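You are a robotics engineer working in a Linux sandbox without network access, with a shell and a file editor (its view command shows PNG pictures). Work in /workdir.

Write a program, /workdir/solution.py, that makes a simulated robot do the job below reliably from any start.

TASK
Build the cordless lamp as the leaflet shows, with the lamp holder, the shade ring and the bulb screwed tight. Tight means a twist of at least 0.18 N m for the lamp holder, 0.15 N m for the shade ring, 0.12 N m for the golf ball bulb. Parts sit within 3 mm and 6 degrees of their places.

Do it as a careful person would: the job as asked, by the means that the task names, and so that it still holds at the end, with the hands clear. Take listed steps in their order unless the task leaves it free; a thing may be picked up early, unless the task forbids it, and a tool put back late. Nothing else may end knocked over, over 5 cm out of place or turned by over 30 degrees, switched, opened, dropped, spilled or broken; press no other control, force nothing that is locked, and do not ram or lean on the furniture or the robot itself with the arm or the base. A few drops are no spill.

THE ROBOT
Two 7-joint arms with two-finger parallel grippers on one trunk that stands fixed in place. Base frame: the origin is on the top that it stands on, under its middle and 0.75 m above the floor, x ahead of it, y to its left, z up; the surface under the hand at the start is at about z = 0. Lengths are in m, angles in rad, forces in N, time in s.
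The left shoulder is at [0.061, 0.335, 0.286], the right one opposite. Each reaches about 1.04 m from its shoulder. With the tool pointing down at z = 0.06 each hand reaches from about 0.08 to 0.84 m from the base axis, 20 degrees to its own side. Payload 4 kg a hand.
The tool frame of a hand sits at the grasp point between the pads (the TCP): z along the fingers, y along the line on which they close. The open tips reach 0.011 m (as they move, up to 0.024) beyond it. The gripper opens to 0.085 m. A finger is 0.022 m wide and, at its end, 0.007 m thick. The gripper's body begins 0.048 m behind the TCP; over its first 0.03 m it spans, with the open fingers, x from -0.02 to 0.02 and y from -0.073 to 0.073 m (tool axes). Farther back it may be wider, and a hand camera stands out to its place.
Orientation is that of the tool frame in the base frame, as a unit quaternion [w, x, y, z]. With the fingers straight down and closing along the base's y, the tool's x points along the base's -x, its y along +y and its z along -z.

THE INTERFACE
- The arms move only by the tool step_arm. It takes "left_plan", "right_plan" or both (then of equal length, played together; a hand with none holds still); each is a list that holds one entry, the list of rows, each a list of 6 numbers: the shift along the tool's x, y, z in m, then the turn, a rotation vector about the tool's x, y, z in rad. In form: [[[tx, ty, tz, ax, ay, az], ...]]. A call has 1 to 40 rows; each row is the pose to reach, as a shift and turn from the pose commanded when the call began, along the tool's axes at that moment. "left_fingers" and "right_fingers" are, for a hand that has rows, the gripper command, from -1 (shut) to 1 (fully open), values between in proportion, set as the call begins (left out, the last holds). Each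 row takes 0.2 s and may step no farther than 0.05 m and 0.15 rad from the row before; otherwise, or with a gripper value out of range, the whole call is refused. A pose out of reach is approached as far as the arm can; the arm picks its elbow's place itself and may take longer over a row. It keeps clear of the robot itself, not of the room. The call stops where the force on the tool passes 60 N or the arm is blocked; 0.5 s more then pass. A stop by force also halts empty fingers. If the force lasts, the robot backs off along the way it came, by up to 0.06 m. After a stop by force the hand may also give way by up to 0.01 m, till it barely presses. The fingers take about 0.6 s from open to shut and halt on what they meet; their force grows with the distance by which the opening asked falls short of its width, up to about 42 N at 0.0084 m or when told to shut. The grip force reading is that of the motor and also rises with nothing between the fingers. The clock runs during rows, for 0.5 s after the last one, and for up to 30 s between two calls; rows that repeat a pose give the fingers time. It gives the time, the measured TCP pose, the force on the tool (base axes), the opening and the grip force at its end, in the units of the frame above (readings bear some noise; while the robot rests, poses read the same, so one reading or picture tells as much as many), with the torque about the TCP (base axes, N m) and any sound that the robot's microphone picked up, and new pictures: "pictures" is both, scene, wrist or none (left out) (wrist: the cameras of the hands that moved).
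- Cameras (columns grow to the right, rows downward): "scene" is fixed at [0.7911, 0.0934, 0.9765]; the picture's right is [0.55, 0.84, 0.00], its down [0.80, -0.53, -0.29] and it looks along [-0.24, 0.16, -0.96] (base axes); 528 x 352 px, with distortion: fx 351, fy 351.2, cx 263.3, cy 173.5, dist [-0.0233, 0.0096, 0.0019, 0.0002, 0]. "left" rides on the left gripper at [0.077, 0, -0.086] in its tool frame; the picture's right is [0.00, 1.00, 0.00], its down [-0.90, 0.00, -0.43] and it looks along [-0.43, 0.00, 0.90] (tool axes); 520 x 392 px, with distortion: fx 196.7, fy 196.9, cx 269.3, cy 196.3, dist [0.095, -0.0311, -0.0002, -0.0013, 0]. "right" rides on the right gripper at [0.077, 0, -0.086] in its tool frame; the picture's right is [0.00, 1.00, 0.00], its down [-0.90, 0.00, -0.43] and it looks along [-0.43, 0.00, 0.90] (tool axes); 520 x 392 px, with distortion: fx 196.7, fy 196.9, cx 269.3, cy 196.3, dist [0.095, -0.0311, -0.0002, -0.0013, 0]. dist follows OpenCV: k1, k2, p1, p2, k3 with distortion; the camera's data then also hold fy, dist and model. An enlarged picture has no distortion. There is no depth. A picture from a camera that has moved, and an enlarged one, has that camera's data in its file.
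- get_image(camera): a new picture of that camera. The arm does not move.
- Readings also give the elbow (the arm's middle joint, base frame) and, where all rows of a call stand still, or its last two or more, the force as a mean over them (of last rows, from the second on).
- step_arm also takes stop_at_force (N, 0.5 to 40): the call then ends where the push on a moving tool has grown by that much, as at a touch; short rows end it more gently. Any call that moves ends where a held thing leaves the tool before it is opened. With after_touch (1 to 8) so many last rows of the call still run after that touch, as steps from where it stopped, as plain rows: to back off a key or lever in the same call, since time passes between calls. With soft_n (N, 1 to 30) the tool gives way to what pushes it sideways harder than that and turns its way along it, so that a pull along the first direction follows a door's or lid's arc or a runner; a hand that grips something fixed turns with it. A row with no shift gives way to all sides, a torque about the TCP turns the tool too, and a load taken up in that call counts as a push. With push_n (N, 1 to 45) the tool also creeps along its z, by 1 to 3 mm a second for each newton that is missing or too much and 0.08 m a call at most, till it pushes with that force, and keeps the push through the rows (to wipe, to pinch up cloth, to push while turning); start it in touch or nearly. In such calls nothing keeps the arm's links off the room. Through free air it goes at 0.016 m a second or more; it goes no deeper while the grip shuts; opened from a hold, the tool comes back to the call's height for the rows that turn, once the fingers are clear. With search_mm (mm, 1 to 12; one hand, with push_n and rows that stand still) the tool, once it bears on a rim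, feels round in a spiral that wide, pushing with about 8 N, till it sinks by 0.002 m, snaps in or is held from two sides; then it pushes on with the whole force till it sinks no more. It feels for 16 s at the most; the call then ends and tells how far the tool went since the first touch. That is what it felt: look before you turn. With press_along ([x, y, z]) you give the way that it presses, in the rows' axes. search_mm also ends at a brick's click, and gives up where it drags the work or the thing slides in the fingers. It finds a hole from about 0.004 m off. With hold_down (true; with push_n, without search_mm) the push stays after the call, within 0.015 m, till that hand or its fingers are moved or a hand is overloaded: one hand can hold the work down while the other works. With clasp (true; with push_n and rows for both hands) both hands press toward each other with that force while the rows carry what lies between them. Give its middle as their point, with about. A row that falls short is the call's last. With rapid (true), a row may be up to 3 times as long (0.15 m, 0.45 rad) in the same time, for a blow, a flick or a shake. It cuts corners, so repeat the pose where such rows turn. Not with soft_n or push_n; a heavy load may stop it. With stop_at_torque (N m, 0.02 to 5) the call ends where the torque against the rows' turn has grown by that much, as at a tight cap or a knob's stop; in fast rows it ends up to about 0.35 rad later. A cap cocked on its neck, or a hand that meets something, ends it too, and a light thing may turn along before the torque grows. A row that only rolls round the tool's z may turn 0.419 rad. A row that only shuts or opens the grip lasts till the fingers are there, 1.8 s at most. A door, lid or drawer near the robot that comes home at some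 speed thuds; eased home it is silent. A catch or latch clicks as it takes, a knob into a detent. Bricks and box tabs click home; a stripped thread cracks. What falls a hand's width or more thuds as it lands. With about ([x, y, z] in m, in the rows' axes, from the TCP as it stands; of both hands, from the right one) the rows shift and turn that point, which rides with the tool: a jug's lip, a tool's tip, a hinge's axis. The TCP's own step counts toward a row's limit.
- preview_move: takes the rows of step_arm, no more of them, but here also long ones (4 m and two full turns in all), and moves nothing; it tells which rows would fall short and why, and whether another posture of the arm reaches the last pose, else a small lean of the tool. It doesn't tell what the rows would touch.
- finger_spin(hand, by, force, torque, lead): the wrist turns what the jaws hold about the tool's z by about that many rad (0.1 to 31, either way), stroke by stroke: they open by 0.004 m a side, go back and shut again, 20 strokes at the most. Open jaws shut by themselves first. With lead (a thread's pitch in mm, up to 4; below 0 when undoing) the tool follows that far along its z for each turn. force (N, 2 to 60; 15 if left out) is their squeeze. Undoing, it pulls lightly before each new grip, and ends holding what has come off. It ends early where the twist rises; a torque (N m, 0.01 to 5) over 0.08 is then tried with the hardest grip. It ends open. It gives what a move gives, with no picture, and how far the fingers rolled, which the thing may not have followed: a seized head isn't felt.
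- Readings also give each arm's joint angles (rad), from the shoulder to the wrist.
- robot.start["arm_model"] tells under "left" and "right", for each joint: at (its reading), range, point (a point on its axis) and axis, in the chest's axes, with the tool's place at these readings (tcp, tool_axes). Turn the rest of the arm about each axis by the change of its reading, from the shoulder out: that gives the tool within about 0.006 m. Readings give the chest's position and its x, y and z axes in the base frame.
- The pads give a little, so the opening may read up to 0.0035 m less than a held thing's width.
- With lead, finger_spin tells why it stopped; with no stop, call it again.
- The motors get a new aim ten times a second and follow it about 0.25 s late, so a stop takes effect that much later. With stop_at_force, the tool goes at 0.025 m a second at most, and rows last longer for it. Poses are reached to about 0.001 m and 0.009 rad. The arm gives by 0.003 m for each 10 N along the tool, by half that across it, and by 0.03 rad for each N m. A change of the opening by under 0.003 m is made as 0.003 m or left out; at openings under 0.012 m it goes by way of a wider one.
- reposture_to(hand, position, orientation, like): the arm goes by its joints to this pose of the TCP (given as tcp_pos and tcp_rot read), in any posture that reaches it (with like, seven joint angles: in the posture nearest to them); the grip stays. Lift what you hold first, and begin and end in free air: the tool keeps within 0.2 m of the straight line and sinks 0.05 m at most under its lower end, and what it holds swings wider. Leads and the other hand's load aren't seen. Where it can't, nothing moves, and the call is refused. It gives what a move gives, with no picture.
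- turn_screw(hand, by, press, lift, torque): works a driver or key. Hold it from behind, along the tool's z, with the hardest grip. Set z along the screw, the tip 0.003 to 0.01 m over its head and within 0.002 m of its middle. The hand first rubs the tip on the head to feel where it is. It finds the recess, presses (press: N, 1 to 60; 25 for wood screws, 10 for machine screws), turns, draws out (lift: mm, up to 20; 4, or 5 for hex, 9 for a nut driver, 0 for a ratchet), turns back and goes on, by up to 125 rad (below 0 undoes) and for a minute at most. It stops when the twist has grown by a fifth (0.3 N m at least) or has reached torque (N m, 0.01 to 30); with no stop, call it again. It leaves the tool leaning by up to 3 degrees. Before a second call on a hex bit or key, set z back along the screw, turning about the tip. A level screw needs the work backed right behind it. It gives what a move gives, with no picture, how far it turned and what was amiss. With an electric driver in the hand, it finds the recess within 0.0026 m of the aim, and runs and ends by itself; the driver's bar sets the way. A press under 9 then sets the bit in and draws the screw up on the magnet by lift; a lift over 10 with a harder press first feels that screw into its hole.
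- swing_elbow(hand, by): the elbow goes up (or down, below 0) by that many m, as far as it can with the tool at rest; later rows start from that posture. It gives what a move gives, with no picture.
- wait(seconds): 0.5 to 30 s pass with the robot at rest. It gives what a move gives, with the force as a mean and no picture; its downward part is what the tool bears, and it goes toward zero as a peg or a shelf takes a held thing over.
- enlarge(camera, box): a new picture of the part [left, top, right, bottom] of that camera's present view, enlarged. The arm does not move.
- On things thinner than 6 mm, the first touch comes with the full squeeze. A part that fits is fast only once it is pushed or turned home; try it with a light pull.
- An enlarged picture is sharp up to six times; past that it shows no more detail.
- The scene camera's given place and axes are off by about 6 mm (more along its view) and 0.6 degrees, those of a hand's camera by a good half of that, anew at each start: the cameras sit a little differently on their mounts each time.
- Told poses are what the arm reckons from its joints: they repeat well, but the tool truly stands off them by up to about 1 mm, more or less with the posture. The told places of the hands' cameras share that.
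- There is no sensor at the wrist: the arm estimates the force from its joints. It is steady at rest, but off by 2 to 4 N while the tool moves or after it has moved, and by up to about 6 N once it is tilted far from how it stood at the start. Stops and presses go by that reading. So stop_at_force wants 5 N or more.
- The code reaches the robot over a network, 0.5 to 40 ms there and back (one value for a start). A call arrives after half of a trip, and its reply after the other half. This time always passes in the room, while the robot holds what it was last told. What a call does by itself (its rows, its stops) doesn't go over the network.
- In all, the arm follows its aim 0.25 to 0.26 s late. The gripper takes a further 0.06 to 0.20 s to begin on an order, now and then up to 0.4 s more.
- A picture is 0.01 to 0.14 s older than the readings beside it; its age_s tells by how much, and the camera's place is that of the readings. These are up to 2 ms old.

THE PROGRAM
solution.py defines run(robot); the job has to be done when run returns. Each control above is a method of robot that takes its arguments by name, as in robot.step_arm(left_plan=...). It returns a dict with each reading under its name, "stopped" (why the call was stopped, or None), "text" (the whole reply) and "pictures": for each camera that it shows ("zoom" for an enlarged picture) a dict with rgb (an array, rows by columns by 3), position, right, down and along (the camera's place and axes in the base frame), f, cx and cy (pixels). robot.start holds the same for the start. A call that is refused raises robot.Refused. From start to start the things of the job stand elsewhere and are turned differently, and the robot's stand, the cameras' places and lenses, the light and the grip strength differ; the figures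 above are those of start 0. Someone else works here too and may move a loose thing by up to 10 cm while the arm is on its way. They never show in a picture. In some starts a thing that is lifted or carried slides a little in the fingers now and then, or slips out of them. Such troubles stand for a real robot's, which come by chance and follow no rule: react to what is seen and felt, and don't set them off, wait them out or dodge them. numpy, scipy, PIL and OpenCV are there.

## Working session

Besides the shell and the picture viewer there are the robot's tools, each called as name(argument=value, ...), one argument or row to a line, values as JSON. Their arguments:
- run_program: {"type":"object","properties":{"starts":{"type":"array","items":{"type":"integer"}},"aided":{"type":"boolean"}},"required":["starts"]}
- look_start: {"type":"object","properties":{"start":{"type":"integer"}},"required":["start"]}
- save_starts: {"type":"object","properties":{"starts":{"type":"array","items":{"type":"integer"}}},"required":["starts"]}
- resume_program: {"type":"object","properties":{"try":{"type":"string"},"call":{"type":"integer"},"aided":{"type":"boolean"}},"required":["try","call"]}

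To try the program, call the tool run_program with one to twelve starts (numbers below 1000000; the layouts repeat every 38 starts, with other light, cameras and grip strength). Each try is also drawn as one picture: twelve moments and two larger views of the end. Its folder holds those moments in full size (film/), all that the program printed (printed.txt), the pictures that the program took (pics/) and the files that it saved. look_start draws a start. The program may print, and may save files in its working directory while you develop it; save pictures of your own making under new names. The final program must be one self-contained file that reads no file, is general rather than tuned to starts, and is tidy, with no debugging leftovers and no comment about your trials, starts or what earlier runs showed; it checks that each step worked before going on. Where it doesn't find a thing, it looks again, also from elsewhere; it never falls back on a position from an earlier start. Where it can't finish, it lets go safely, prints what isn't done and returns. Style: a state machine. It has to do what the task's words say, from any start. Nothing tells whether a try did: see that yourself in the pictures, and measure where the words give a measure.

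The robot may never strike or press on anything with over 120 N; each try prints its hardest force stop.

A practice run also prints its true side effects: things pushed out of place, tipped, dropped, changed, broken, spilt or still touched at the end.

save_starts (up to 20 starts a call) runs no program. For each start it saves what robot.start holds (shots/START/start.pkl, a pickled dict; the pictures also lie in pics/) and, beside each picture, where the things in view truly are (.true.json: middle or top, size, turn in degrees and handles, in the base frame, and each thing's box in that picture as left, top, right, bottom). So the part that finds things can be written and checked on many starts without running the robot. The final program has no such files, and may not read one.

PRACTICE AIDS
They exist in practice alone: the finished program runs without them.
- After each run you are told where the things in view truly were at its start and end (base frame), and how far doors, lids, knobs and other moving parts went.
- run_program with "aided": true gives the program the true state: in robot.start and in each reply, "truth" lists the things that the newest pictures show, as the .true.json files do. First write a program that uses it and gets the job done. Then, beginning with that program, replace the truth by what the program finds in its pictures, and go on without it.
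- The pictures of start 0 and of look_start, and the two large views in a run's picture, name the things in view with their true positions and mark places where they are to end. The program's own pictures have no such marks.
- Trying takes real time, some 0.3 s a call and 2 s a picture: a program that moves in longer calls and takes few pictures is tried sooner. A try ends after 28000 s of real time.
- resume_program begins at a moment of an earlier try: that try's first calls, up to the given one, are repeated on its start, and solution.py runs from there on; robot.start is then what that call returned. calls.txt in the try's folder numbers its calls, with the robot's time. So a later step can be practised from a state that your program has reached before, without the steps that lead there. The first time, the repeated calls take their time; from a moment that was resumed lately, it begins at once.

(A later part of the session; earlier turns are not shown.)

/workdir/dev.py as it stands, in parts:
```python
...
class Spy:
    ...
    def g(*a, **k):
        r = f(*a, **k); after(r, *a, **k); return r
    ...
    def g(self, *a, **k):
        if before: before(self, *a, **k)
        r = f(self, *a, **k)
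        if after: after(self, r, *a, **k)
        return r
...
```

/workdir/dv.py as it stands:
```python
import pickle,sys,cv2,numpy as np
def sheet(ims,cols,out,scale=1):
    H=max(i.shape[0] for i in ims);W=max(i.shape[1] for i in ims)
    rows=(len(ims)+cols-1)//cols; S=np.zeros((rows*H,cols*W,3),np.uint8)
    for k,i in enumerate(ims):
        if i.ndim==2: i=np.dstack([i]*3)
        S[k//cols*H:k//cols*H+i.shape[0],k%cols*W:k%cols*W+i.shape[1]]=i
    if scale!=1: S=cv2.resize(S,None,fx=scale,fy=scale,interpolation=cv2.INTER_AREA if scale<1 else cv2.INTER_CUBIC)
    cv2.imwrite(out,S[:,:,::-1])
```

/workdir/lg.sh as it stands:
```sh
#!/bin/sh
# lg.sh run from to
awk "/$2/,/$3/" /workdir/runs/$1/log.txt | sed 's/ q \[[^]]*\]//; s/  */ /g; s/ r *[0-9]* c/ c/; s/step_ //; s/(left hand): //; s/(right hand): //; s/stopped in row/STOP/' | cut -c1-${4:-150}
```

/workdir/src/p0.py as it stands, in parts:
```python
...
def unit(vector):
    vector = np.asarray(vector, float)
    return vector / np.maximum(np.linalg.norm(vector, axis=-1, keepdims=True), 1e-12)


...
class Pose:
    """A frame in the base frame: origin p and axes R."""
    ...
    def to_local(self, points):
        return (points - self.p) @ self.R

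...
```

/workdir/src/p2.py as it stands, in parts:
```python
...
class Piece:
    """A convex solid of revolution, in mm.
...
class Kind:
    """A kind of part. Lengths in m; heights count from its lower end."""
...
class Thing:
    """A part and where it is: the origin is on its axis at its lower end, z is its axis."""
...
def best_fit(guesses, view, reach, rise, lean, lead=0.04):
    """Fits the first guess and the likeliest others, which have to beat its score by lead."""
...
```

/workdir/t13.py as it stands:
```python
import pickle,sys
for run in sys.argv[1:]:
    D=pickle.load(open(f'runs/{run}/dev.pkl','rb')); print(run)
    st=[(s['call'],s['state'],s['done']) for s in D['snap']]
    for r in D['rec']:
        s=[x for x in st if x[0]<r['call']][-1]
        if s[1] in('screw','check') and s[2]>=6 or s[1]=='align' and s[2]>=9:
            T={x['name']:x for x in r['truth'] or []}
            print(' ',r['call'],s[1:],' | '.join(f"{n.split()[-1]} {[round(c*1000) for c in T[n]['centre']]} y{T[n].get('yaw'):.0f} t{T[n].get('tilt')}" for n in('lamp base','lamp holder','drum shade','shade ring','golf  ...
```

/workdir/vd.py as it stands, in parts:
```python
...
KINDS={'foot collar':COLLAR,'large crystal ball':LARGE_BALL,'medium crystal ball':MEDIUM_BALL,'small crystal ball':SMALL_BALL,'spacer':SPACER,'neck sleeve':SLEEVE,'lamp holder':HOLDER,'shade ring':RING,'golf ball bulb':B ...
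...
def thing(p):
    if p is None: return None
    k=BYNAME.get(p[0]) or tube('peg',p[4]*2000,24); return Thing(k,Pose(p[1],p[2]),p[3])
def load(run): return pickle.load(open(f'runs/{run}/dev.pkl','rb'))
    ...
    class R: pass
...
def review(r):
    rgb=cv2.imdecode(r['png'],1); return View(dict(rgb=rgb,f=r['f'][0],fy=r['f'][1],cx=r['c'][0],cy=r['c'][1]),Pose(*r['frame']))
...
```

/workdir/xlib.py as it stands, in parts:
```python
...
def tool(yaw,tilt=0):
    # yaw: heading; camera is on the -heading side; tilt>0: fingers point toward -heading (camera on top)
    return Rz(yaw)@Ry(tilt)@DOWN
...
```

View /workdir/v/a.png

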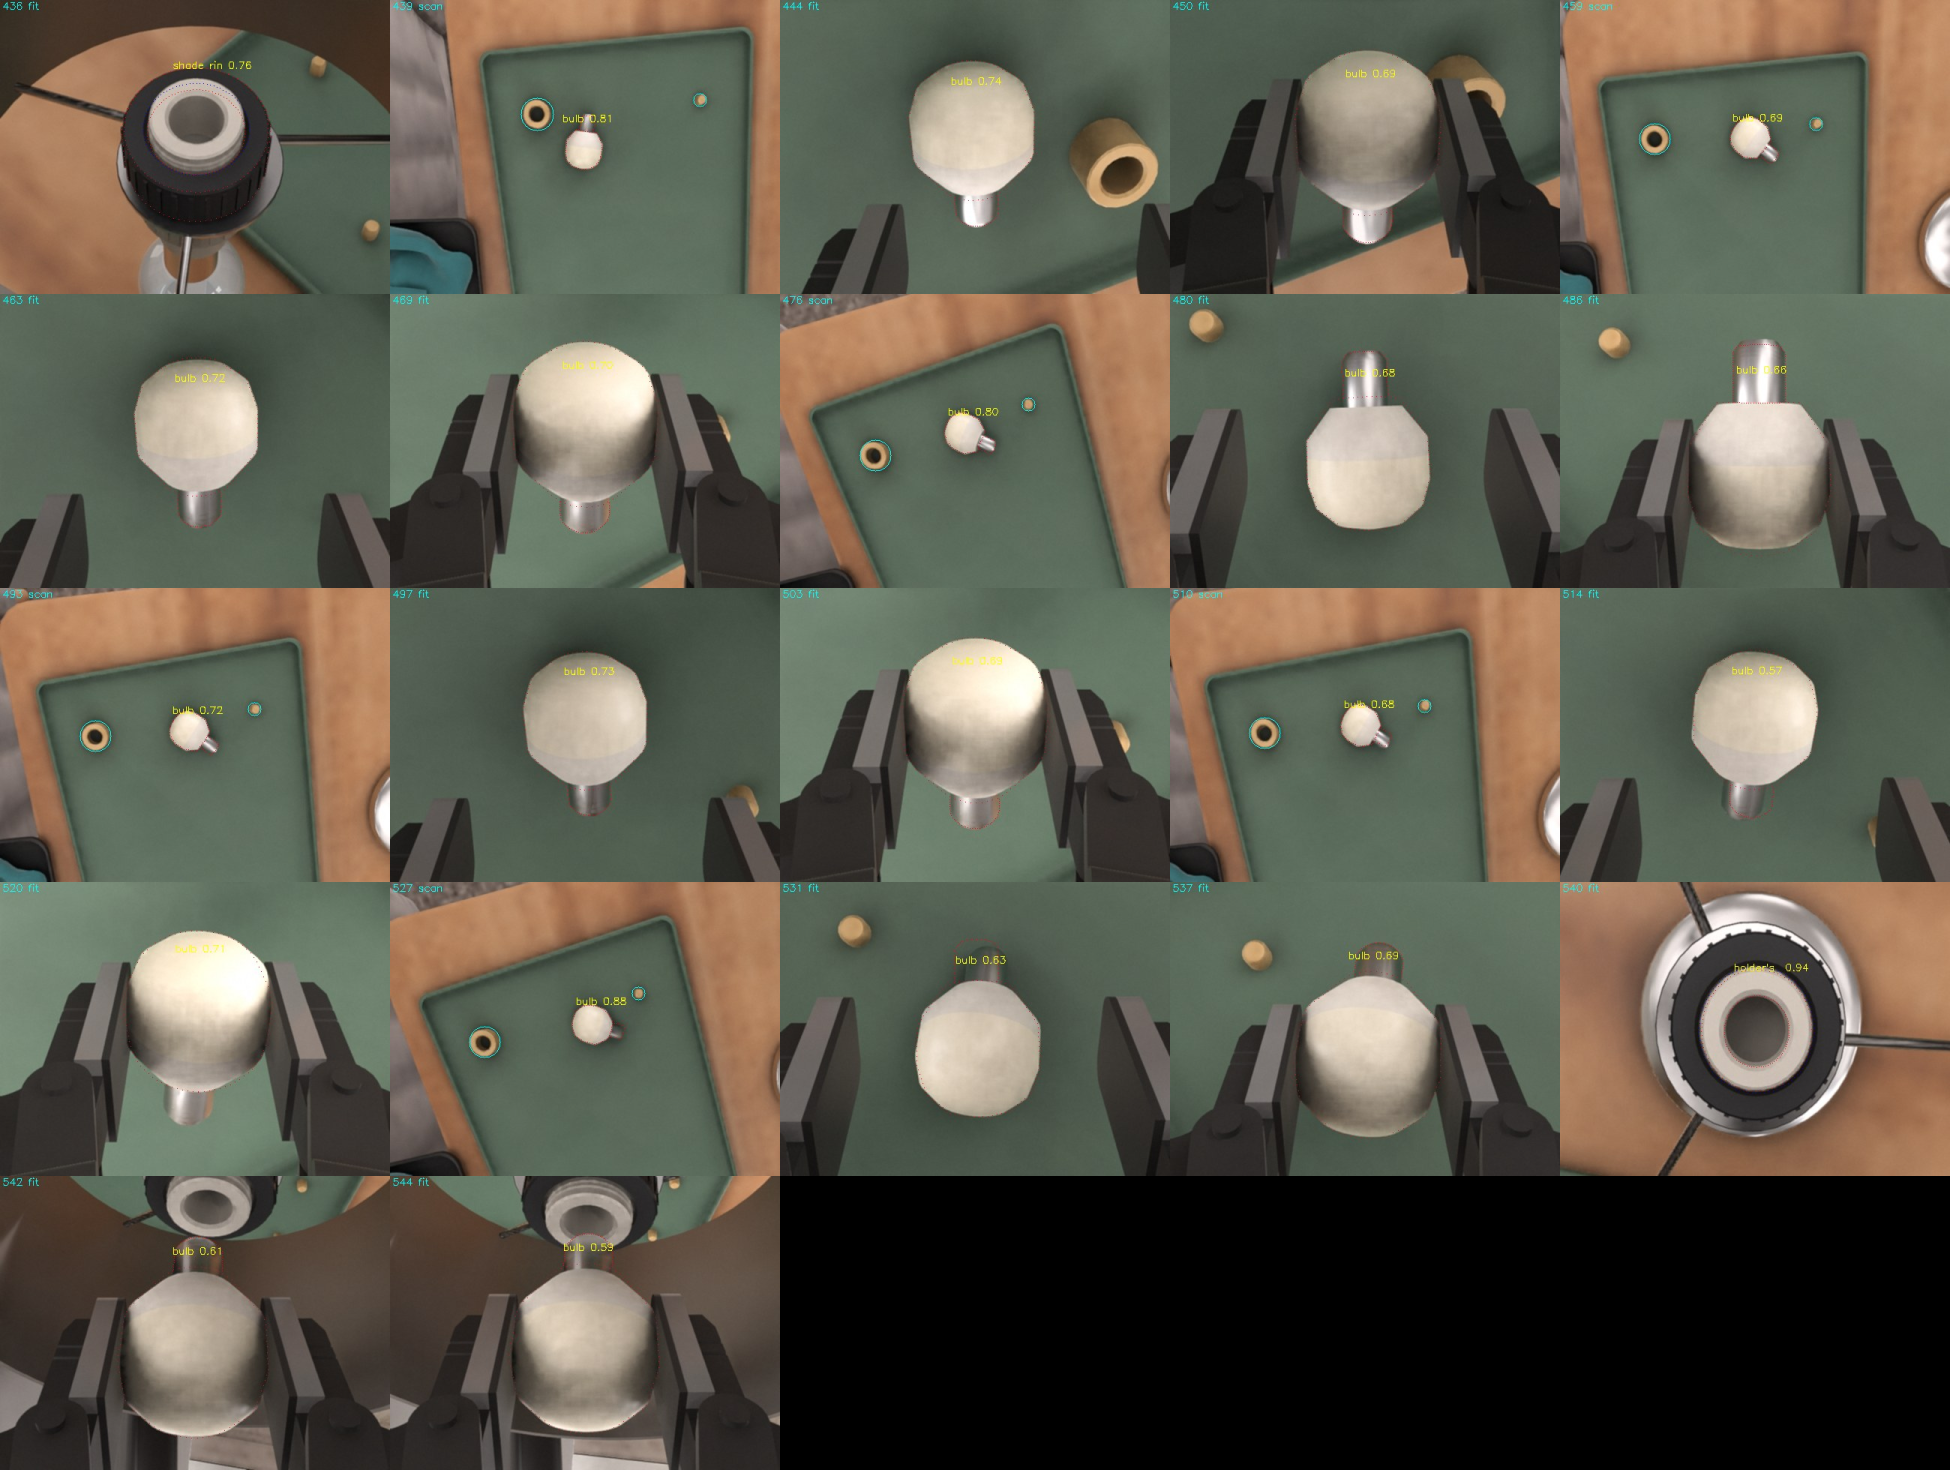

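```bash
cd /workdir && for s in 12 7; do echo == $s; ./lg.sh 021_start$s 'STATE grasp medium' 'STATE check medium' 150 | grep -v "^\[[ 0-9.c]*\] [0-9]* {}" | head -40; done; ./lg.sh 021_start7 'STATE grasp lamp holder' 'STATE lower lamp' 150 | grep -v "^\[[ 0-9.c]*\] [0-9]* {" | head -40
```

```text
== 12
[ 325.9 c170] STATE grasp medium ball 3
[ 325.9 c170] grasp merit 3.10 head -172 tilt 50 open 64 p [ 216.1 -560.2 34.3]
[ 337.6 c172] 2 {'fingers': 0.506} p [ 216.1 -559.9 89.3] F [-0.8 2.3 0.1] Mz 0.7 w 64.0 0.1 
[ 337.6 c173] fit medium ball 0.88 moved [-0.4 -0.6 -0.4] at [ 206.4 -562.2 26.1] err [-0.6 -0.2 -0.9] tilt 0.3/0
[ 340.6 c175] 9 {'t_force': 7} p [ 215.6 -561.7 43.5] F [-0.6 1.8 0. ] Mz 0.51 w 64.0 0.0 
[ 341.9 c176] 4 {'t_force': 7} p [ 215.8 -561.8 33.9] F [-1.2 0.9 0.7] Mz 0.52 w 64.0 0.0 
[ 343.6 c177] 4 {'fingers': -0.106} p [ 215.9 -561.8 33.8] F [-1. 0.8 0.6] Mz 0.53 w 47.6 30.2 
[ 345.3 c179] fit medium ball 0.85 moved [ 0.2 -1.2 -0.8] at [ 205.8 -562.8 60.7] err [-0.2 0.2 -1.3] tilt 0.4/0
[ 345.3 c179] held True (array([-16.9, -0.3, 26.5]), array([ 0.765, 0.001, -0.644]))
[ 345.3 c179] STATE align medium ball 3
[ 361.4 c182] swing 0 {'by': 0.3} p [ 366. -374.5 278.4] F [-1.6 1.5 0.4] Mz -0.23 w 47.6 30.0 right hand out of reach, approached as far as the arm c
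[ 361.4 c183] fit rod tip 0.79 moved [ 0.2 -1.7 0. ] at [ 334.9 -301.8 223. ] err [ -0.1 -0.8 109. ] tilt 0.0/0
[ 363.5 c185] fit medium ball 0.71 moved [-0.1 0.1 -0.2] at [ 334.3 -302. 264.2] err [-0.7 0. -1.8] tilt 0.2/0
[ 363.5 c185] held True (array([-17. , -0.4, 26.8]), array([ 0.765, 0.003, -0.644]))
[ 364.8 c186] STATE lower medium ball 3
[ 367.6 c188] 8 {'t_force': 7} p [ 338.7 -310.1 250.4] F [-1.9 0.9 0.8] Mz -0.26 w 47.6 29.1 
[ 372.7 c189] 23 {'t_force': 7} p [ 339.1 -310.1 136.3] F [-2.9 3.3 1. ] Mz -0.13 w 47.6 29.8 
[ 374.6 c190] 7 {'t_force': 7} p [ 338.7 -310.3 130.5] F [-2.9 3.1 4.7] Mz -0.22 w 47.6 29.7 
[ 376.3 c191] 3 {'fingers': 0.318} p [ 338.7 -310.2 130.5] F [-1.4 1.3 1.3] Mz -0.23 w 56.4 0.0 
[ 377.6 c192] STATE check medium ball 3
== 7
[ 338.2 c154] STATE grasp medium ball 3
[ 338.2 c154] grasp merit 0.41 head -49 tilt -40 open 64 p [ 107.3 -511.3 38.8]
[ 348.7 c156] 2 {'fingers': 0.506} p [ 108.7 -510.6 93. ] F [-0.2 -0.7 0.9] Mz 0.0 w 64.4 0.1 
[ 348.7 c157] fit medium ball 0.71 moved [-0.7 1.4 0.3] at [ 101.4 -504. 26.9] err [-0.6 1. -0.1] tilt 0.7/0
[ 351.9 c159] 9 {'t_force': 7} p [ 107.2 -509.8 49. ] F [-0.2 -0.7 0.1] Mz -0.06 w 64.4 0.0 
[ 353.2 c160] 4 {'t_force': 7} p [ 107.1 -509.5 39. ] F [-0.3 -0.6 1.7] Mz 0.09 w 64.4 0.0 
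[ 355.0 c161] 4 {'fingers': -0.106} p [ 107.2 -509.6 39.3] F [-0.4 -0.5 2.4] Mz 0.09 w 47.6 17.1 
[ 356.7 c163] fit medium ball 0.87 moved [ 0.5 1.2 -0.4] at [ 101.9 -502.9 61.1] err [-1.1 1.1 0.1] tilt 0.1/0
[ 356.7 c163] held True (array([15.1, -0.7, 32. ]), array([-0.632, 0.003, -0.775]))
[ 356.7 c163] STATE align medium ball 3
[ 362.1 c165] fit rod tip 0.77 moved [-0.3 -0. -0. ] at [ 383.1 -321.2 223. ] err [ -0.9 0.8 109. ] tilt 0.0/0
[ 365.4 c167] fit medium ball 0.57 moved [-0.1 0. -0.1] at [ 383.5 -321.6 263.7] err [-0.5 1.4 -0.3] tilt 0.6/1
[ 365.4 c167] held True (array([14.9, -0.7, 32.2]), array([-0.626, 0.005, -0.78 ]))
[ 366.6 c168] STATE lower medium ball 3
[ 369.6 c170] 8 {'t_force': 7} p [ 385.5 -328.9 255.4] F [ 0.7 -0.1 0.8] Mz -0.02 w 47.6 16.5 
[ 374.7 c171] 23 {'t_force': 7} p [ 385. -329. 140.8] F [-1. -0.7 0.3] Mz -0.07 w 47.6 16.9 
[ 376.7 c172] 7 {'t_force': 7} p [ 385.2 -329. 136. ] F [-0.4 -1. 5.8] Mz 0.05 w 47.6 16.8 
[ 378.4 c173] 3 {'fingers': 0.318} p [ 385.1 -329. 136. ] F [ 0.4 -0.6 0.5] Mz 0.08 w 56.4 0.0 
[ 379.8 c174] STATE check medium ball 3
[ 561.7 c267] STATE grasp lamp holder 7
[ 561.7 c267] grasp merit 4.52 head -99 tilt -0 open 51 p [ 582.2 -279.8 46.9]
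[ 570.5 c270] fit lamp holder 0.81 moved [ 0.1 0.3 -0.5] at [ 582.4 -279.5 33.5] err [ 0.4 -0.5 -0.5] tilt 0.0/0
[ 578.6 c276] fit lamp holder 0.59 moved [ 2.2 0.7 -1.7] at [ 583.9 -278.2 66.9] err [-0.1 0.8 -2.1] tilt 2.1/1
[ 578.6 c276] held True (array([-0.8, -0.2, 43.8]), array([-0.033, -0.015, -0.999]))
[ 578.6 c276] STATE align lamp holder 7
[ 583.9 c278] fit rod tip 0.47 moved [-0.8 1.8 -0. ] at [ 383. -321.4 223. ] err [ -1. 0.6 109. ] tilt 0.0/0
[ 583.9 c279] fit rod tip 0.56 moved [-0.3 1.5 0. ] at [ 383.5 -321.8 223. ] err [ -0.5 0.2 109. ] tilt 0.0/0
[ 583.9 c280] fit rod tip 0.49 moved [-0.4 0.3 -0. ] at [ 383.1 -321.5 223. ] err [ -0.9 0.5 109. ] tilt 0.0/0
[ 583.9 c280] STATE align lamp holder 7
[ 583.9 c281] fit rod tip 0.47 moved [-0.3 0.3 -0. ] at [ 383.2 -321.5 223. ] err [ -0.8 0.5 109. ] tilt 0.0/0
[ 583.9 c282] fit rod tip 0.53 moved [-0.2 0.1 0. ] at [ 383.3 -321.7 223. ] err [ -0.7 0.3 109. ] tilt 0.0/0
[ 583.9 c283] fit rod tip 0.5 moved [-0.4 0.3 -0. ] at [ 382.9 -321.4 223. ] err [ -1.1 0.6 109. ] tilt 0.0/0
[ 583.9 c283] STATE align lamp holder 7
[ 583.9 c284] fit rod tip 0.46 moved [-0.2 0.2 -0. ] at [ 383.2 -321.4 223. ] err [ -0.8 0.6 109. ] tilt 0.0/0
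[ 583.9 c285] fit rod tip 0.55 moved [-0.1 0.2 0. ] at [ 383.2 -321.5 223. ] err [ -0.8 0.5 109. ] tilt 0.0/0
[ 583.9 c286] fit rod tip 0.47 moved [-0.1 0.1 -0. ] at [ 383.1 -321.4 223. ] err [ -0.9 0.6 109. ] tilt 0.0/0
[ 583.9 c286] STATE align lamp holder 7
[ 583.9 c287] fit rod tip 0.49 moved [-0.1 0.1 -0. ] at [ 383.1 -321.4 223. ] err [ -0.9 0.6 109. ] tilt 0.0/0
[ 583.9 c288] fit rod tip 0.55 moved [ 0.2 -0.1 0. ] at [ 383.5 -321.6 223. ] err [ -0.5 0.4 109. ] tilt 0.0/0
[ 583.9 c289] fit rod tip 0.45 moved [-0.3 0.2 0. ] at [ 383.2 -321.4 223. ] err [ -0.8 0.6 109. ] tilt 0.0/0
[ 583.9 c289] STATE align lamp holder 7
[ 583.9 c290] fit rod tip 0.7 moved [-0.8 -0.7 0. ] at [ 382.7 -322.3 223. ] err [ -1.3 -0.3 109. ] tilt 0.0/0
[ 587.2 c292] fit lamp holder 0.48 moved [-0.3 -0. -0.4] at [ 382.8 -322.7 271.5] err [-2.2 0.3 -2.5] tilt 0.4/2
[ 587.2 c292] held True (array([-1. , -0.1, 44.3]), array([-0.037, -0.016, -0.999]))
[ 588.6 c293] STATE lower lamp holder 7
```

```bash
cd /workdir && for s in 12 7; do echo == $s; ./lg.sh 021_start$s 'STATE grasp spacer 2' 'STATE check spacer' 130 | grep -v "^\[[ 0-9.c]*\] [0-9]* {}" | head -44; done;  python3 -c "
from vd import *
fs=['021_start7/o0276_fit','021_start7/o0278_fit','021_start7/o0279_fit','021_start7/o0290_fit','021_start7/o0292_fit']
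sheet([cv2.imread('runs/'+f+'.jpg')[...,::-1] for f in fs],3,'v/a.png',1.0)"
```

```text
== 12
[ 232.9 c108] STATE grasp spacer 2
[ 232.9 c108] grasp merit 0.70 head -2 tilt -40 open 40 p [ 231.6 -396.6 32.2]
[ 240.0 c110] 2 {'fingers': -0.059} p [ 231.7 -395.7 87.6] F [-0.6 1.6 1.5] Mz 0.36 w 40.4 0.1 
[ 240.0 c111] fit spacer 0.77 moved [-1.4 -0.4 0. ] at [ 220.8 -396.6 11. ] err [-1.2 0.4 0. ] tilt 0.0/0
[ 243.1 c113] 9 {'t_force': 7} p [ 230.2 -397.4 42.1] F [-0.2 2. -0.2] Mz 0.44 w 40.4 0.0 
[ 244.4 c114] 4 {'t_force': 7} p [ 229.5 -397.6 32.1] F [-0.4 1.7 0.5] Mz 0.5 w 40.4 0.0 
[ 246.1 c115] 4 {'fingers': -0.671} p [ 229.8 -397.3 32.2] F [0. 1.4 0.1] Mz 0.43 w 24.0 29.7 
[ 247.8 c117] fit spacer 0.59 moved [-1.3 -0. 0.1] at [ 219.6 -396.8 46.4] err [-2.4 0.2 0.4] tilt 0.0/0
[ 247.8 c117] held True (array([ 9.6, -0.3, 27.3]), array([-0.646, 0.004, -0.763]))
[ 247.8 c117] STATE align spacer 2
[ 253.1 c119] fit rod tip 0.77 moved [-0.3 0.3 -0. ] at [ 334.5 -300.1 223. ] err [ -0.5 0.9 109. ] tilt 0.0/0
[ 256.2 c121] fit spacer 0.47 moved [-1.2 2.8 -0.6] at [ 332.9 -297.2 248.2] err [-2.1 3.8 -0.8] tilt 1.0/1
[ 256.2 c121] held True (array([ 7.8, -0.3, 29.7]), array([-0.657, 0.002, -0.754]))
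[ 257.6 c123] fit spacer 0.45 moved [-0.2 0.4 -0.1] at [ 334.8 -299.2 241.9] err [-2.2 4.8 -1.1] tilt 0.3/2
[ 257.6 c123] held True (array([ 7.6, -0.3, 30. ]), array([-0.659, 0.004, -0.752]))
[ 258.6 c124] STATE lower spacer 2
[ 261.1 c126] 8 {'t_force': 7} p [ 339.8 -313.7 254.2] F [-1.1 -1. 2.4] Mz -0.16 w 23.6 30.2 STOP 6 the force on the tool changed 
[ 264.5 c129] 8 {'t_force': 7} p [ 341.9 -312.7 254.5] F [-1.2 -0.4 2.7] Mz -0.19 w 23.6 29.4 STOP 7 the force on the tool changed
[ 267.9 c132] 8 {'t_force': 7} p [ 341.1 -311.4 254.3] F [-1.1 0.1 0.8] Mz -0.11 w 23.6 29.9 STOP 6 the force on the tool changed 
[ 271.5 c135] 8 {'t_force': 7} p [ 339.3 -311.1 252.9] F [-0.3 0.1 0.8] Mz -0.05 w 23.6 30.1 STOP 7 the force on the tool changed 
[ 275.1 c138] 8 {'t_force': 7} p [ 338.4 -314. 254.1] F [-1.3 0.9 1.2] Mz -0.18 w 23.6 29.9 STOP 7 the force on the tool changed b
[ 278.6 c141] 8 {'t_force': 7} p [ 339. -313.6 253.7] F [-1.2 -0.4 2.4] Mz -0.2 w 23.6 30.2 STOP 7 the force on the tool changed b
[ 282.1 c144] 8 {'t_force': 7} p [ 340.9 -314.4 253.6] F [-1.2 0.5 0.7] Mz -0.16 w 23.6 29.6 STOP 7 the force on the tool changed 
[ 283.0 c145] STATE align spacer 2
[ 286.1 c147] fit rod tip 0.77 moved [ 0.2 -0. -0. ] at [ 334.7 -300.1 223. ] err [ -0.3 0.9 109. ] tilt 0.0/0
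[ 289.3 c149] fit spacer 0.47 moved [ 0.1 -0.4 0.3] at [ 334.3 -300.7 248.3] err [-1.7 4.3 -0.7] tilt 3.1/6
[ 289.3 c149] held True (array([ 7.4, -0.3, 29.8]), array([-0.617, 0.005, -0.787]))
[ 290.6 c151] fit spacer 0.49 moved [ 0.1 -0.1 0.1] at [ 334.8 -300.6 242.6] err [-1.2 4.4 -1.4] tilt 0.1/3
[ 290.6 c151] held True (array([ 7.4, -0.4, 29.6]), array([-0.613, 0.005, -0.79 ]))
[ 291.7 c152] STATE lower spacer 2
[ 294.3 c154] 8 {'t_force': 7} p [ 337.9 -312.2 254.2] F [-1. 0.3 0.8] Mz -0.08 w 23.6 30.0 STOP 7 the force on the tool changed b
[ 297.9 c157] 8 {'t_force': 7} p [ 339.1 -312.3 253.8] F [-1.8 -0.6 1.8] Mz -0.29 w 23.6 30.1 STOP 7 the force on the tool changed
[ 301.6 c160] 8 {'t_force': 7} p [ 337.3 -309.3 248.1] F [-1.8 3. 3.3] Mz -0.12 w 23.6 29.9 
[ 307.3 c161] 26 {'t_force': 7} p [ 336.8 -309. 122.2] F [-3.3 2.8 4.1] Mz -0.23 w 23.6 30.3 
[ 309.2 c162] 7 {'t_force': 7} p [ 337.2 -309.1 117.1] F [-3.8 2.4 8.4] Mz -0.24 w 23.6 29.6 
[ 311.1 c163] 3 {'fingers': -0.247} p [ 337.2 -309.2 116.9] F [-1.8 -0.1 1.7] Mz -0.26 w 31.6 0.1 
[ 312.4 c164] STATE check spacer 2
== 7
[ 257.9 c114] STATE grasp spacer 2
[ 257.9 c114] grasp merit 0.88 head -65 tilt -50 open 40 p [ 231.1 -398.1 30.7]
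[ 265.9 c116] 2 {'fingers': -0.059} p [ 231.8 -397. 85.1] F [-0.2 -1.7 0.9] Mz -0.07 w 39.6 0.0 
[ 265.9 c117] fit spacer 0.73 moved [-0.2 1. 0.7] at [ 226.2 -386.9 11.7] err [-0.8 0.1 0.7] tilt 0.0/0
[ 269.1 c119] 9 {'t_force': 7} p [ 231.5 -396.8 41.7] F [ 1.1 -0.6 1.1] Mz -0.04 w 39.6 0.2 
[ 270.4 c120] 4 {'t_force': 7} p [ 231.5 -396.6 31.3] F [ 0.2 -0.6 0.4] Mz -0.09 w 39.6 0.0 
[ 272.2 c121] 4 {'fingers': -0.671} p [ 231.5 -396.6 31.3] F [ 0.1 -0.6 0.3] Mz -0.11 w 23.6 19.3 
[ 273.9 c123] fit spacer 0.65 moved [ 0.5 2.1 -1.8] at [ 226.1 -386.1 45.1] err [-0.9 1.9 -0.9] tilt 5.7/0
[ 273.9 c123] held True (array([13.1, -0.5, 26.8]), array([-0.826, -0.002, -0.564]))
[ 273.9 c123] STATE align spacer 2
[ 279.9 c125] fit rod tip 0.72 moved [-1. -0.3 -0. ] at [ 383.5 -320.4 223. ] err [ -0.5 0.6 109. ] tilt 0.0/0
[ 283.7 c127] fit spacer 0.69 moved [-0. 0.8 0.3] at [ 383.7 -319.6 248.9] err [-0.3 2.4 -0.1] tilt 0.2/6
[ 283.7 c127] held True (array([12.5, -0.6, 27.4]), array([-0.826, -0.004, -0.564]))
[ 285.1 c128] STATE lower spacer 2
[ 288.0 c130] 8 {'t_force': 7} p [ 384.2 -335. 246.2] F [1.1 2.1 1.8] Mz -0.04 w 23.6 19.1 
[ 289.6 c131] 26 {'t_force': 7} p [ 384.7 -334.3 229.7] F [ 0.7 2. -1.7] Mz -0.05 w 23.6 19.6 STOP 5 the force on the tool changed
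[ 292.1 c132] 22 {'t_force': 7} p [ 384.3 -334.3 192. ] F [ 0.9 1.4 -0.7] Mz -0.15 w 23.6 19.0 STOP 10 the force on the tool chang
[ 293.7 c133] 15 {'t_force': 7} p [ 384. -334.7 174.3] F [-0.2 1.6 -1.9] Mz -0.21 w 23.6 19.1 STOP 6 the force on the tool changed
[ 294.8 c134] 11 {'t_force': 7} p [ 384.3 -334.8 172.1] F [ 0.9 3.1 -2.2] Mz -0.18 w 23.6 19.5 STOP 3 the force on the tool change
[ 297.1 c135] 40 {'t_force': 7} p [ 383.8 -334.7 166.6] F [ 0.5 2.3 -0.2] Mz -0.12 w 23.6 19.2 STOP 9 the force on the tool change
[ 299.8 c136] STATE align spacer 2
[ 303.6 c138] fit rod tip 0.75 moved [-0.1 -0.8 -0. ] at [ 383.5 -321.2 223. ] err [ -0.5 0.8 109. ] tilt 0.0/0
[ 307.5 c140] fit spacer 0.74 moved [ 0. -0.5 0.6] at [ 383.4 -321.7 248.9] err [ 0.4 2.3 -0.1] tilt 0.3/1
[ 307.5 c140] held True (array([12.3, -0.5, 26.7]), array([-0.826, -0.007, -0.564]))
[ 308.8 c141] STATE lower spacer 2
[ 311.7 c143] 8 {'t_force': 7} p [ 384. -335.9 244.7] F [ 0.3 -0.4 -0.2] Mz 0.06 w 23.6 19.2 
[ 317.5 c144] 26 {'t_force': 7} p [ 384. -335.6 119.2] F [-0.1 0.5 0.5] Mz 0.05 w 23.6 19.1 
[ 319.8 c145] 7 {'t_force': 7} p [ 384. -335.8 114.8] F [-0.6 -0.8 2.6] Mz -0.13 w 23.6 19.2 STOP 7 the force on the tool changed 
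[ 321.4 c146] 3 {'fingers': -0.247} p [ 383.9 -335.8 114.7] F [-0.5 -0.6 1.7] Mz -0.11 w 32.0 0.0 
[ 322.7 c147] STATE check spacer 2
```

View /workdir/v/a.png

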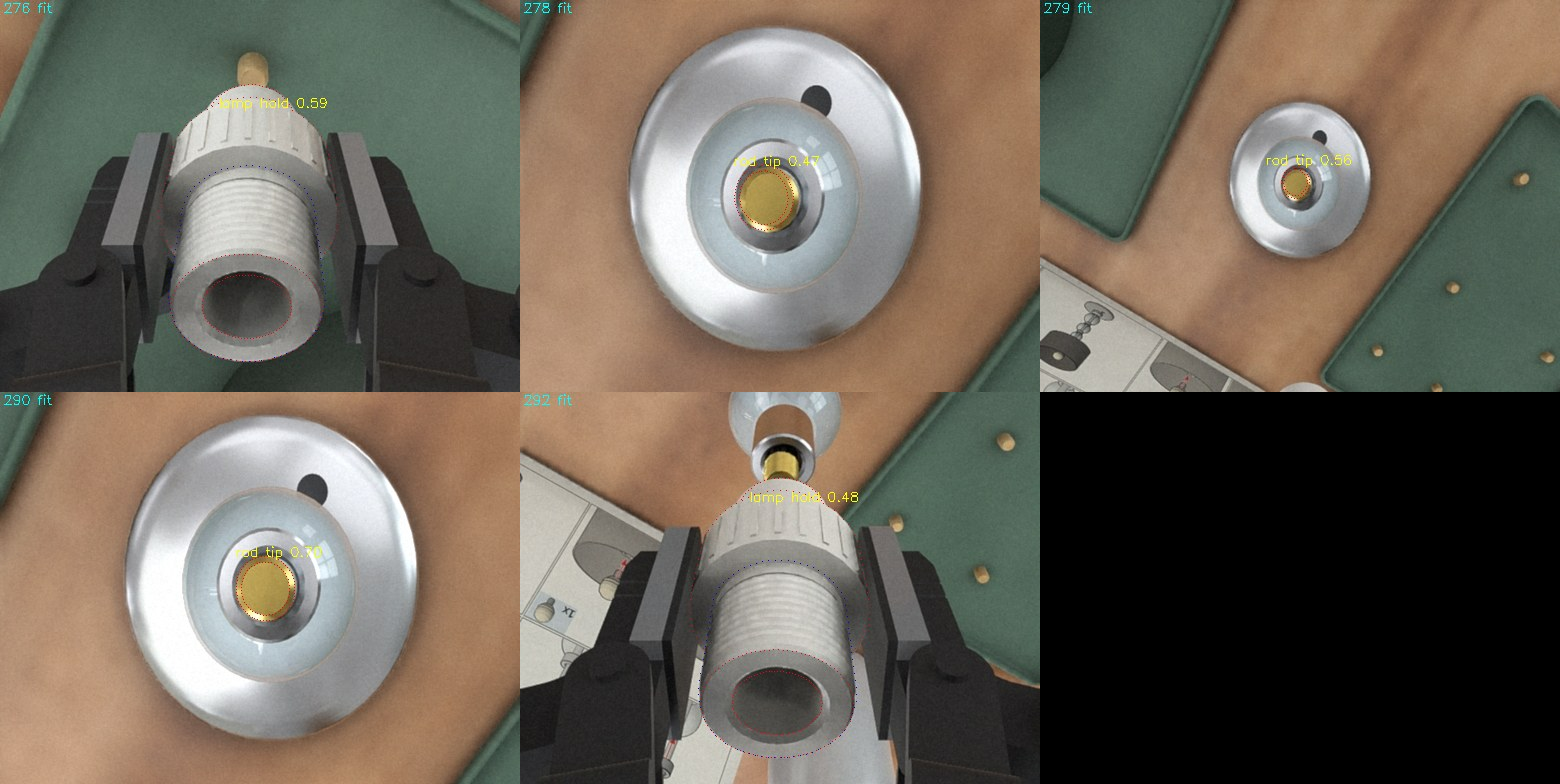

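```bash
cd /workdir && cat > t17.py <<'E'
# true in-hand motion between grasp and lowering
from vd import *
NAMES={v.name:k for k,v in KINDS.items()}
for run in sorted(glob.glob('runs/'+sys.argv[1]+'*')):
    D=load(run[5:]); S=D['snap']; out=[]
    for i,s in enumerate(S):
        if s['state']!='align' or S[i-1]['state']!='grasp': continue
        name=s['held'][0]; err=Pose(*s['err']); mount=Pose(*s['mount'])
        rs=[r for r in D['rec'] if r['tag']=='fit' and r['found'][0][0]==name and s['call']<=r['call']<=S[i+1]['call']]
        L=[]
        for r in rs:
            f=thing(r['found'][0]); c=[x for x in r['truth'] if x['name']==NAMES[name]]
            if not c: continue
            x=min(c,key=lambda x:np.linalg.norm(f.middle-x['centre'])); tool=Pose(*r['frame'])@(mount@err).inverse
            L.append((tool.to_local(np.array(x['centre'])),tool.to_local(f.middle),tool.to_local(thing(r['guess']).middle),x['tilt'],tool))
        if len(L)<2: continue
        moved=(L[-1][0]-L[0][0])*1000; first=(L[0][2]-L[0][0])*1000; last=(L[-1][1]-L[-1][0])*1000
        if max(np.linalg.norm(moved),np.linalg.norm(first),np.linalg.norm(last))>2.4 or L[-1][3]>2: print(run[5:],name,'tilt %.0f'%math.degrees(math.asin(L[-1][4].R[2,0])),'true move',moved.round(1),'prior err',first.round(1),'final err',last.round(1),'true tilt',[l[3] for l in L])
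E
python3 t17.py 02
```

```text
020_start0 medium ball tilt 49 true move [ 0.4 -0.8  0.1] prior err [-0.3 -0.3 -0.3] final err [-0.8 -0.1 -0.3] true tilt [0, 0, 3]
020_start12 spacer tilt -40 true move [ 0.4 -0.5  1.1] prior err [-1.6  0.3  1.6] final err [-1.7  0.3  1.8] true tilt [0, 2]
020_start12 medium ball tilt 50 true move [ 1.2  0.9 -0.7] prior err [1.  0.4 0.9] final err [-1.6 -0.5  2.4] true tilt [0, 1]
020_start12 spacer tilt 50 true move [-0.5  0.7 -0.3] prior err [-0.1  1.3  0.4] final err [-1.4 -0.1  2.1] true tilt [0, 1]
020_start12 neck sleeve tilt 50 true move [-0.   0.2 -0.6] prior err [0.4 0.3 0.1] final err [-1.7 -0.2  1.8] true tilt [0, 0]
020_start12 lamp holder tilt -2 true move [ 0.2 -0.2 -0.1] prior err [0.  0.7 0.2] final err [-2.3  0.3  3. ] true tilt [0, 2]
020_start19 spacer tilt 50 true move [-1.4  0.6 -0. ] prior err [-1.  -0.3 -1.3] final err [-0.9  0.2  0.6] true tilt [0, 4]
020_start19 shade tilt 1 true move [-0.5  1.2  5. ] prior err [-0.8  0.7 -0.9] final err [ 0.3 -1.  -1.4] true tilt [1, 1, 1]
020_start19 shade ring tilt -0 true move [-0.5  0.7 -0.5] prior err [-2.4 -0.8 -0.2] final err [-1.9 -0.7  0.9] true tilt [0, 0]Traceback (most recent call last):
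  File "/workdir/t17.py", line 5, in <module>
    D=load(run[5:]); S=D['snap']; out=[]
  File "/workdir/vd.py", line 22, in load
    def load(run): return pickle.load(open(f'runs/{run}/dev.pkl','rb'))
                                      ~~~~^^^^^^^^^^^^^^^^^^^^^^^^^^^^
FileNotFoundError: [Errno 2] No such file or directory: 'runs/020_start21/dev.pkl'
```

```bash
cd /workdir && cat > t18.py <<'E'
from vd import *
R=[]
for run in sorted(glob.glob('runs/021*')):
    D=load(run[5:]); R+=[r for r in D['rec'] if r['tag']=='fit' and r['found'][0][0]=='rod tip' and r['args'][0]<0.03][::2]
V=[(review(r),thing(r['guess'])) for r in R]
steep=np.array([unit(v.frame.p-g.middle)[2]>0.97 for v,g in V]); print(len(V),steep.sum())
for a,b in ((4.9,4.0),(5.0,4.0),(5.1,4.0),(5.0,4.1),(5.1,4.15),(5.0,3.9)):
    K=Kind("rod tip", (Piece(((a, 0), (a, 9), (b, 10)), 0.7, ((b, 10, 0, 1, 1.0),)),))
    sc=np.array([best_fit([Thing(K,g.pose)],v,0.012,0.0002,0.002).score for v,g in V])
    print(a,b,'steep',np.percentile(sc[steep],[0,20,50]),'slant',np.percentile(sc[~steep],[0,5,20,50]))
E
python3 t18.py; python3 t13.py 021_start0 021_start1 021_start2 021_start5 021_start6 021_start9 021_start12 2>&1 | cut -c1-220 | head -60
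```

```text
87 18
4.9 4.0 steep [0.47 0.52 0.74] slant [0.54 0.6  0.68 0.72]
5.0 4.0 steep [0.46 0.7  0.72] slant [0.54 0.63 0.68 0.73]
5.1 4.0 steep [0.55 0.68 0.71] slant [0.53 0.62 0.66 0.71]
5.0 4.1 steep [0.46 0.52 0.65] slant [0.59 0.64 0.7  0.73]
5.1 4.15 steep [0.48 0.56 0.58] slant [0.61 0.62 0.68 0.72]
5.0 3.9 steep [0.54 0.73 0.75] slant [0.54 0.6  0.67 0.73]
021_start0
  232 ('check', 6) base [379, 162, 114] y-77 t0
  260 ('screw', 7) base [379, 162, 114] y-77 t0 | holder [379, 162, 250] y-18 t0
  315 ('screw', 7) base [380, 162, 114] y-85 t0 | holder [380, 162, 244] y-74 t0
  317 ('check', 7) base [380, 162, 114] y-85 t0 | holder [380, 162, 244] y-74 t0
  348 ('check', 8) base [380, 162, 114] y-85 t0 | holder [380, 162, 244] y-74 t0 | shade [381, 161, 262] y-99 t0
  365 ('align', 9) base [380, 162, 114] y-85 t0 | holder [380, 162, 244] y-74 t0 | shade [381, 161, 262] y-99 t0 | ring [453, 179, 334] y-109 t0
  367 ('align', 9) base [380, 162, 114] y-85 t0 | holder [380, 162, 244] y-74 t0 | shade [381, 161, 262] y-99 t0 | ring [380, 162, 296] y-108 t1
  378 ('screw', 9) base [380, 162, 114] y-85 t0 | holder [380, 162, 244] y-74 t0 | shade [381, 161, 262] y-99 t0 | ring [380, 162, 266] y-109 t0
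  413 ('screw', 9) base [380, 162, 114] y-85 t0 | holder [380, 162, 244] y-79 t0 | shade [380, 161, 262] y-104 t0 | ring [380, 162, 260] y-122 t0
  415 ('check', 9) base [380, 162, 114] y-85 t0 | holder [380, 162, 244] y-79 t0 | shade [380, 161, 262] y-104 t0 | ring [380, 162, 260] y-122 t0
  481 ('align', 10) base [380, 162, 114] y-85 t0 | holder [380, 162, 244] y-79 t0 | shade [380, 161, 262] y-104 t0 | ring [380, 162, 260] y-122 t0 | bulb [302, 124, 352] y-74 t19
  483 ('align', 10) base [380, 162, 114] y-85 t0 | holder [380, 162, 244] y-79 t0 | shade [380, 161, 262] y-104 t0 | ring [380, 162, 260] y-122 t0 | bulb [376, 160, 313] y-70 t20
  485 ('align', 10) base [380, 162, 114] y-85 t0 | holder [380, 162, 244] y-79 t0 | shade [380, 161, 262] y-104 t0 | ring [380, 162, 260] y-122 t0 | bulb [379, 162, 307] y-69 t4
  494 ('screw', 10) base [380, 162, 114] y-85 t0 | holder [380, 162, 244] y-79 t0 | shade [380, 161, 262] y-104 t0 | ring [380, 162, 260] y-122 t0 | bulb [380, 162, 289] y-69 t0
  525 ('screw', 10) base [379, 161, 114] y-91 t0 | holder [379, 161, 244] y-86 t0 | shade [380, 160, 262] y-110 t0 | ring [379, 161, 260] y-128 t0 | bulb [379, 161, 282] y105 t0
  528 ('check', 10) base [379, 161, 114] y-91 t0 | holder [379, 161, 244] y-86 t0 | shade [380, 160, 262] y-110 t0 | ring [379, 161, 260] y-128 t0 | bulb [379, 161, 282] y105 t0
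021_start1
  251 ('check', 6) base [437, 277, 114] y-133 t0
  279 ('screw', 7) base [437, 277, 114] y-133 t0 | holder [437, 277, 250] y-161 t0
  346 ('screw', 7) base [437, 277, 114] y-133 t0 | holder [437, 277, 244] y157 t0
  348 ('check', 7) base [437, 277, 114] y-133 t0 | holder [437, 277, 244] y157 t0
  379 ('check', 8) base [437, 277, 114] y-133 t0 | holder [437, 277, 244] y157 t0 | shade [438, 277, 262] y-27 t0
  394 ('align', 9) base [437, 277, 114] y-133 t0 | holder [437, 277, 244] y157 t0 | shade [438, 277, 262] y-27 t0 | ring [457, 203, 335] y52 t0
  396 ('align', 9) base [437, 277, 114] y-133 t0 | holder [437, 277, 244] y157 t0 | shade [438, 277, 262] y-27 t0 | ring [437, 276, 296] y52 t1
  405 ('screw', 9) base [437, 277, 114] y-133 t0 | holder [437, 277, 244] y157 t0 | shade [437, 277, 262] y-27 t0 | ring [437, 277, 266] y53 t0
  439 ('screw', 9) base [437, 277, 114] y-134 t0 | holder [437, 277, 244] y155 t0 | shade [437, 277, 262] y-29 t0 | ring [437, 277, 260] y44 t0
  442 ('check', 9) base [437, 277, 114] y-134 t0 | holder [437, 277, 244] y155 t0 | shade [437, 277, 262] y-29 t0 | ring [437, 277, 260] y44 t0
  458 ('align', 10) base [437, 277, 114] y-134 t0 | holder [437, 277, 244] y155 t0 | shade [437, 277, 262] y-29 t0 | ring [437, 277, 260] y44 t0 | bulb [470, 339, 347] y-43 t55
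  460 ('align', 10) base [437, 277, 114] y-134 t0 | holder [437, 277, 244] y155 t0 | shade [437, 277, 262] y-29 t0 | ring [437, 277, 260] y44 t0 | bulb [437, 278, 311] y-50 t5
  462 ('align', 10) base [437, 277, 114] y-134 t0 | holder [437, 277, 244] y155 t0 | shade [437, 277, 262] y-29 t0 | ring [437, 277, 260] y44 t0 | bulb [436, 274, 307] y-50 t5
  487 ('align', 10) base [437, 277, 114] y-134 t0 | holder [437, 277, 244] y155 t0 | shade [437, 277, 262] y-29 t0 | ring [437, 277, 260] y44 t0 | bulb [441, 206, 349] y173 t55
  489 ('align', 10) base [437, 277, 114] y-134 t0 | holder [437, 277, 244] y155 t0 | shade [437, 277, 262] y-29 t0 | ring [437, 277, 260] y44 t0 | bulb [436, 280, 312] y167 t6
  491 ('align', 10) base [437, 277, 114] y-134 t0 | holder [437, 277, 244] y155 t0 | shade [437, 277, 262] y-29 t0 | ring [437, 277, 260] y44 t0 | bulb [435, 278, 304] y167 t4
  500 ('screw', 10) base [436, 278, 114] y-133 t0 | holder [436, 278, 244] y155 t0 | shade [436, 277, 262] y-29 t0 | ring [436, 278, 260] y46 t0 | bulb [436, 278, 289] y162 t0
  536 ('screw', 10) base [437, 278, 114] y-135 t0 | holder [437, 278, 244] y153 t0 | shade [437, 277, 262] y-31 t0 | ring [437, 278, 260] y44 t0 | bulb [437, 278, 282] y-23 t0
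  539 ('check', 10) base [437, 278, 114] y-135 t0 | holder [437, 278, 244] y153 t0 | shade [437, 277, 262] y-31 t0 | ring [437, 278, 260] y44 t0 | bulb [437, 278, 282] y-23 t0
021_start2
  229 ('check', 6) base [460, 260, 114] y103 t0
  255 ('screw', 7) base [460, 260, 114] y103 t0 | holder [460, 260, 250] y107 t0
  310 ('screw', 7) base [459, 260, 114] y99 t0 | holder [459, 260, 244] y66 t0
  312 ('check', 7) base [459, 260, 114] y99 t0 | holder [459, 260, 244] y66 t0
  343 ('check', 8) base [459, 260, 114] y99 t0 | holder [459, 260, 244] y66 t0 | shade [460, 261, 262] y-6 t0
  358 ('align', 9) base [459, 260, 114] y99 t0 | holder [459, 260, 244] y66 t0 | shade [460, 261, 262] y-6 t0 | ring [385, 250, 336] y30 t0
  360 ('align', 9) base [459, 260, 114] y99 t0 | holder [459, 260, 244] y66 t0 | shade [460, 261, 262] y-6 t0 | ring [460, 261, 297] y29 t0
  382 ('screw', 9) base [459, 260, 114] y99 t0 | holder [459, 260, 244] y66 t0 | shade [460, 261, 262] y-6 t0 | ring [459, 260, 266] y30 t0
  428 ('screw', 9) base [455, 256, 114] y88 t0 | holder [455, 256, 244] y48 t0 | shade [455, 255, 262] y-25 t0 | ring [455, 256, 260] y0 t0
  430 ('check', 9) base [455, 256, 114] y88 t0 | holder [455, 256, 244] y48 t0 | shade [455, 255, 262] y-25 t0 | ring [455, 256, 260] y0 t0
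  455 ('align', 10) base [455, 256, 114] y88 t0 | holder [455, 256, 244] y46 t0 | shade [455, 255, 262] y-26 t0 | ring [455, 256, 260] y-1 t0 | bulb [467, 184, 346] y158 t57
  457 ('align', 10) base [455, 256, 114] y88 t0 | holder [455, 256, 244] y46 t0 | shade [455, 255, 262] y-26 t0 | ring [455, 256, 260] y-1 t0 | bulb [456, 257, 312] y142 t7
  459 ('align', 10) base [455, 256, 114] y88 t0 | holder [455, 256, 244] y46 t0 | shade [455, 255, 262] y-26 t0 | ring [455, 256, 260] y-1 t0 | bulb [453, 257, 304] y141 t5
  469 ('screw', 10) base [455, 256, 114] y88 t0 | holder [455, 256, 244] y46 t0 | shade [455, 255, 262] y-26 t0 | ring [455, 256, 260] y-1 t0 | bulb [455, 256, 289] y141 t0
  510 ('screw', 10) base [451, 255, 114] y65 t0 | holder [451, 255, 244] y23 t0 | shade [451, 254, 262] y-50 t0 | ring [451, 255, 260] y-25 t0 | bulb [451, 255, 282] y-63 t0
  512 ('check', 10) base [451, 255, 114] y65 t0 | holder [451, 255, 244] y23 t0 | shade [451, 254, 262] y-50 t0 | ring [451, 255, 260] y-25 t0 | bulb [451, 255, 282] y-63 t0
021_start5
  237 ('check', 6) base [393, 227, 114] y-162 t0
  263 ('screw', 7) base [393, 227, 114] y-162 t0 | holder [393, 227, 250] y-124 t0
  320 ('screw', 7) base [393, 227, 114] y-164 t0 | holder [393, 227, 244] y-170 t0
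  322 ('check', 7) base [393, 227, 114] y-164 t0 | holder [393, 227, 244] y-170 t0
  353 ('check', 8) base [393, 227, 114] y-164 t0 | holder [393, 227, 244] y-170 t0 | shade [393, 227, 262] y-54 t0
```

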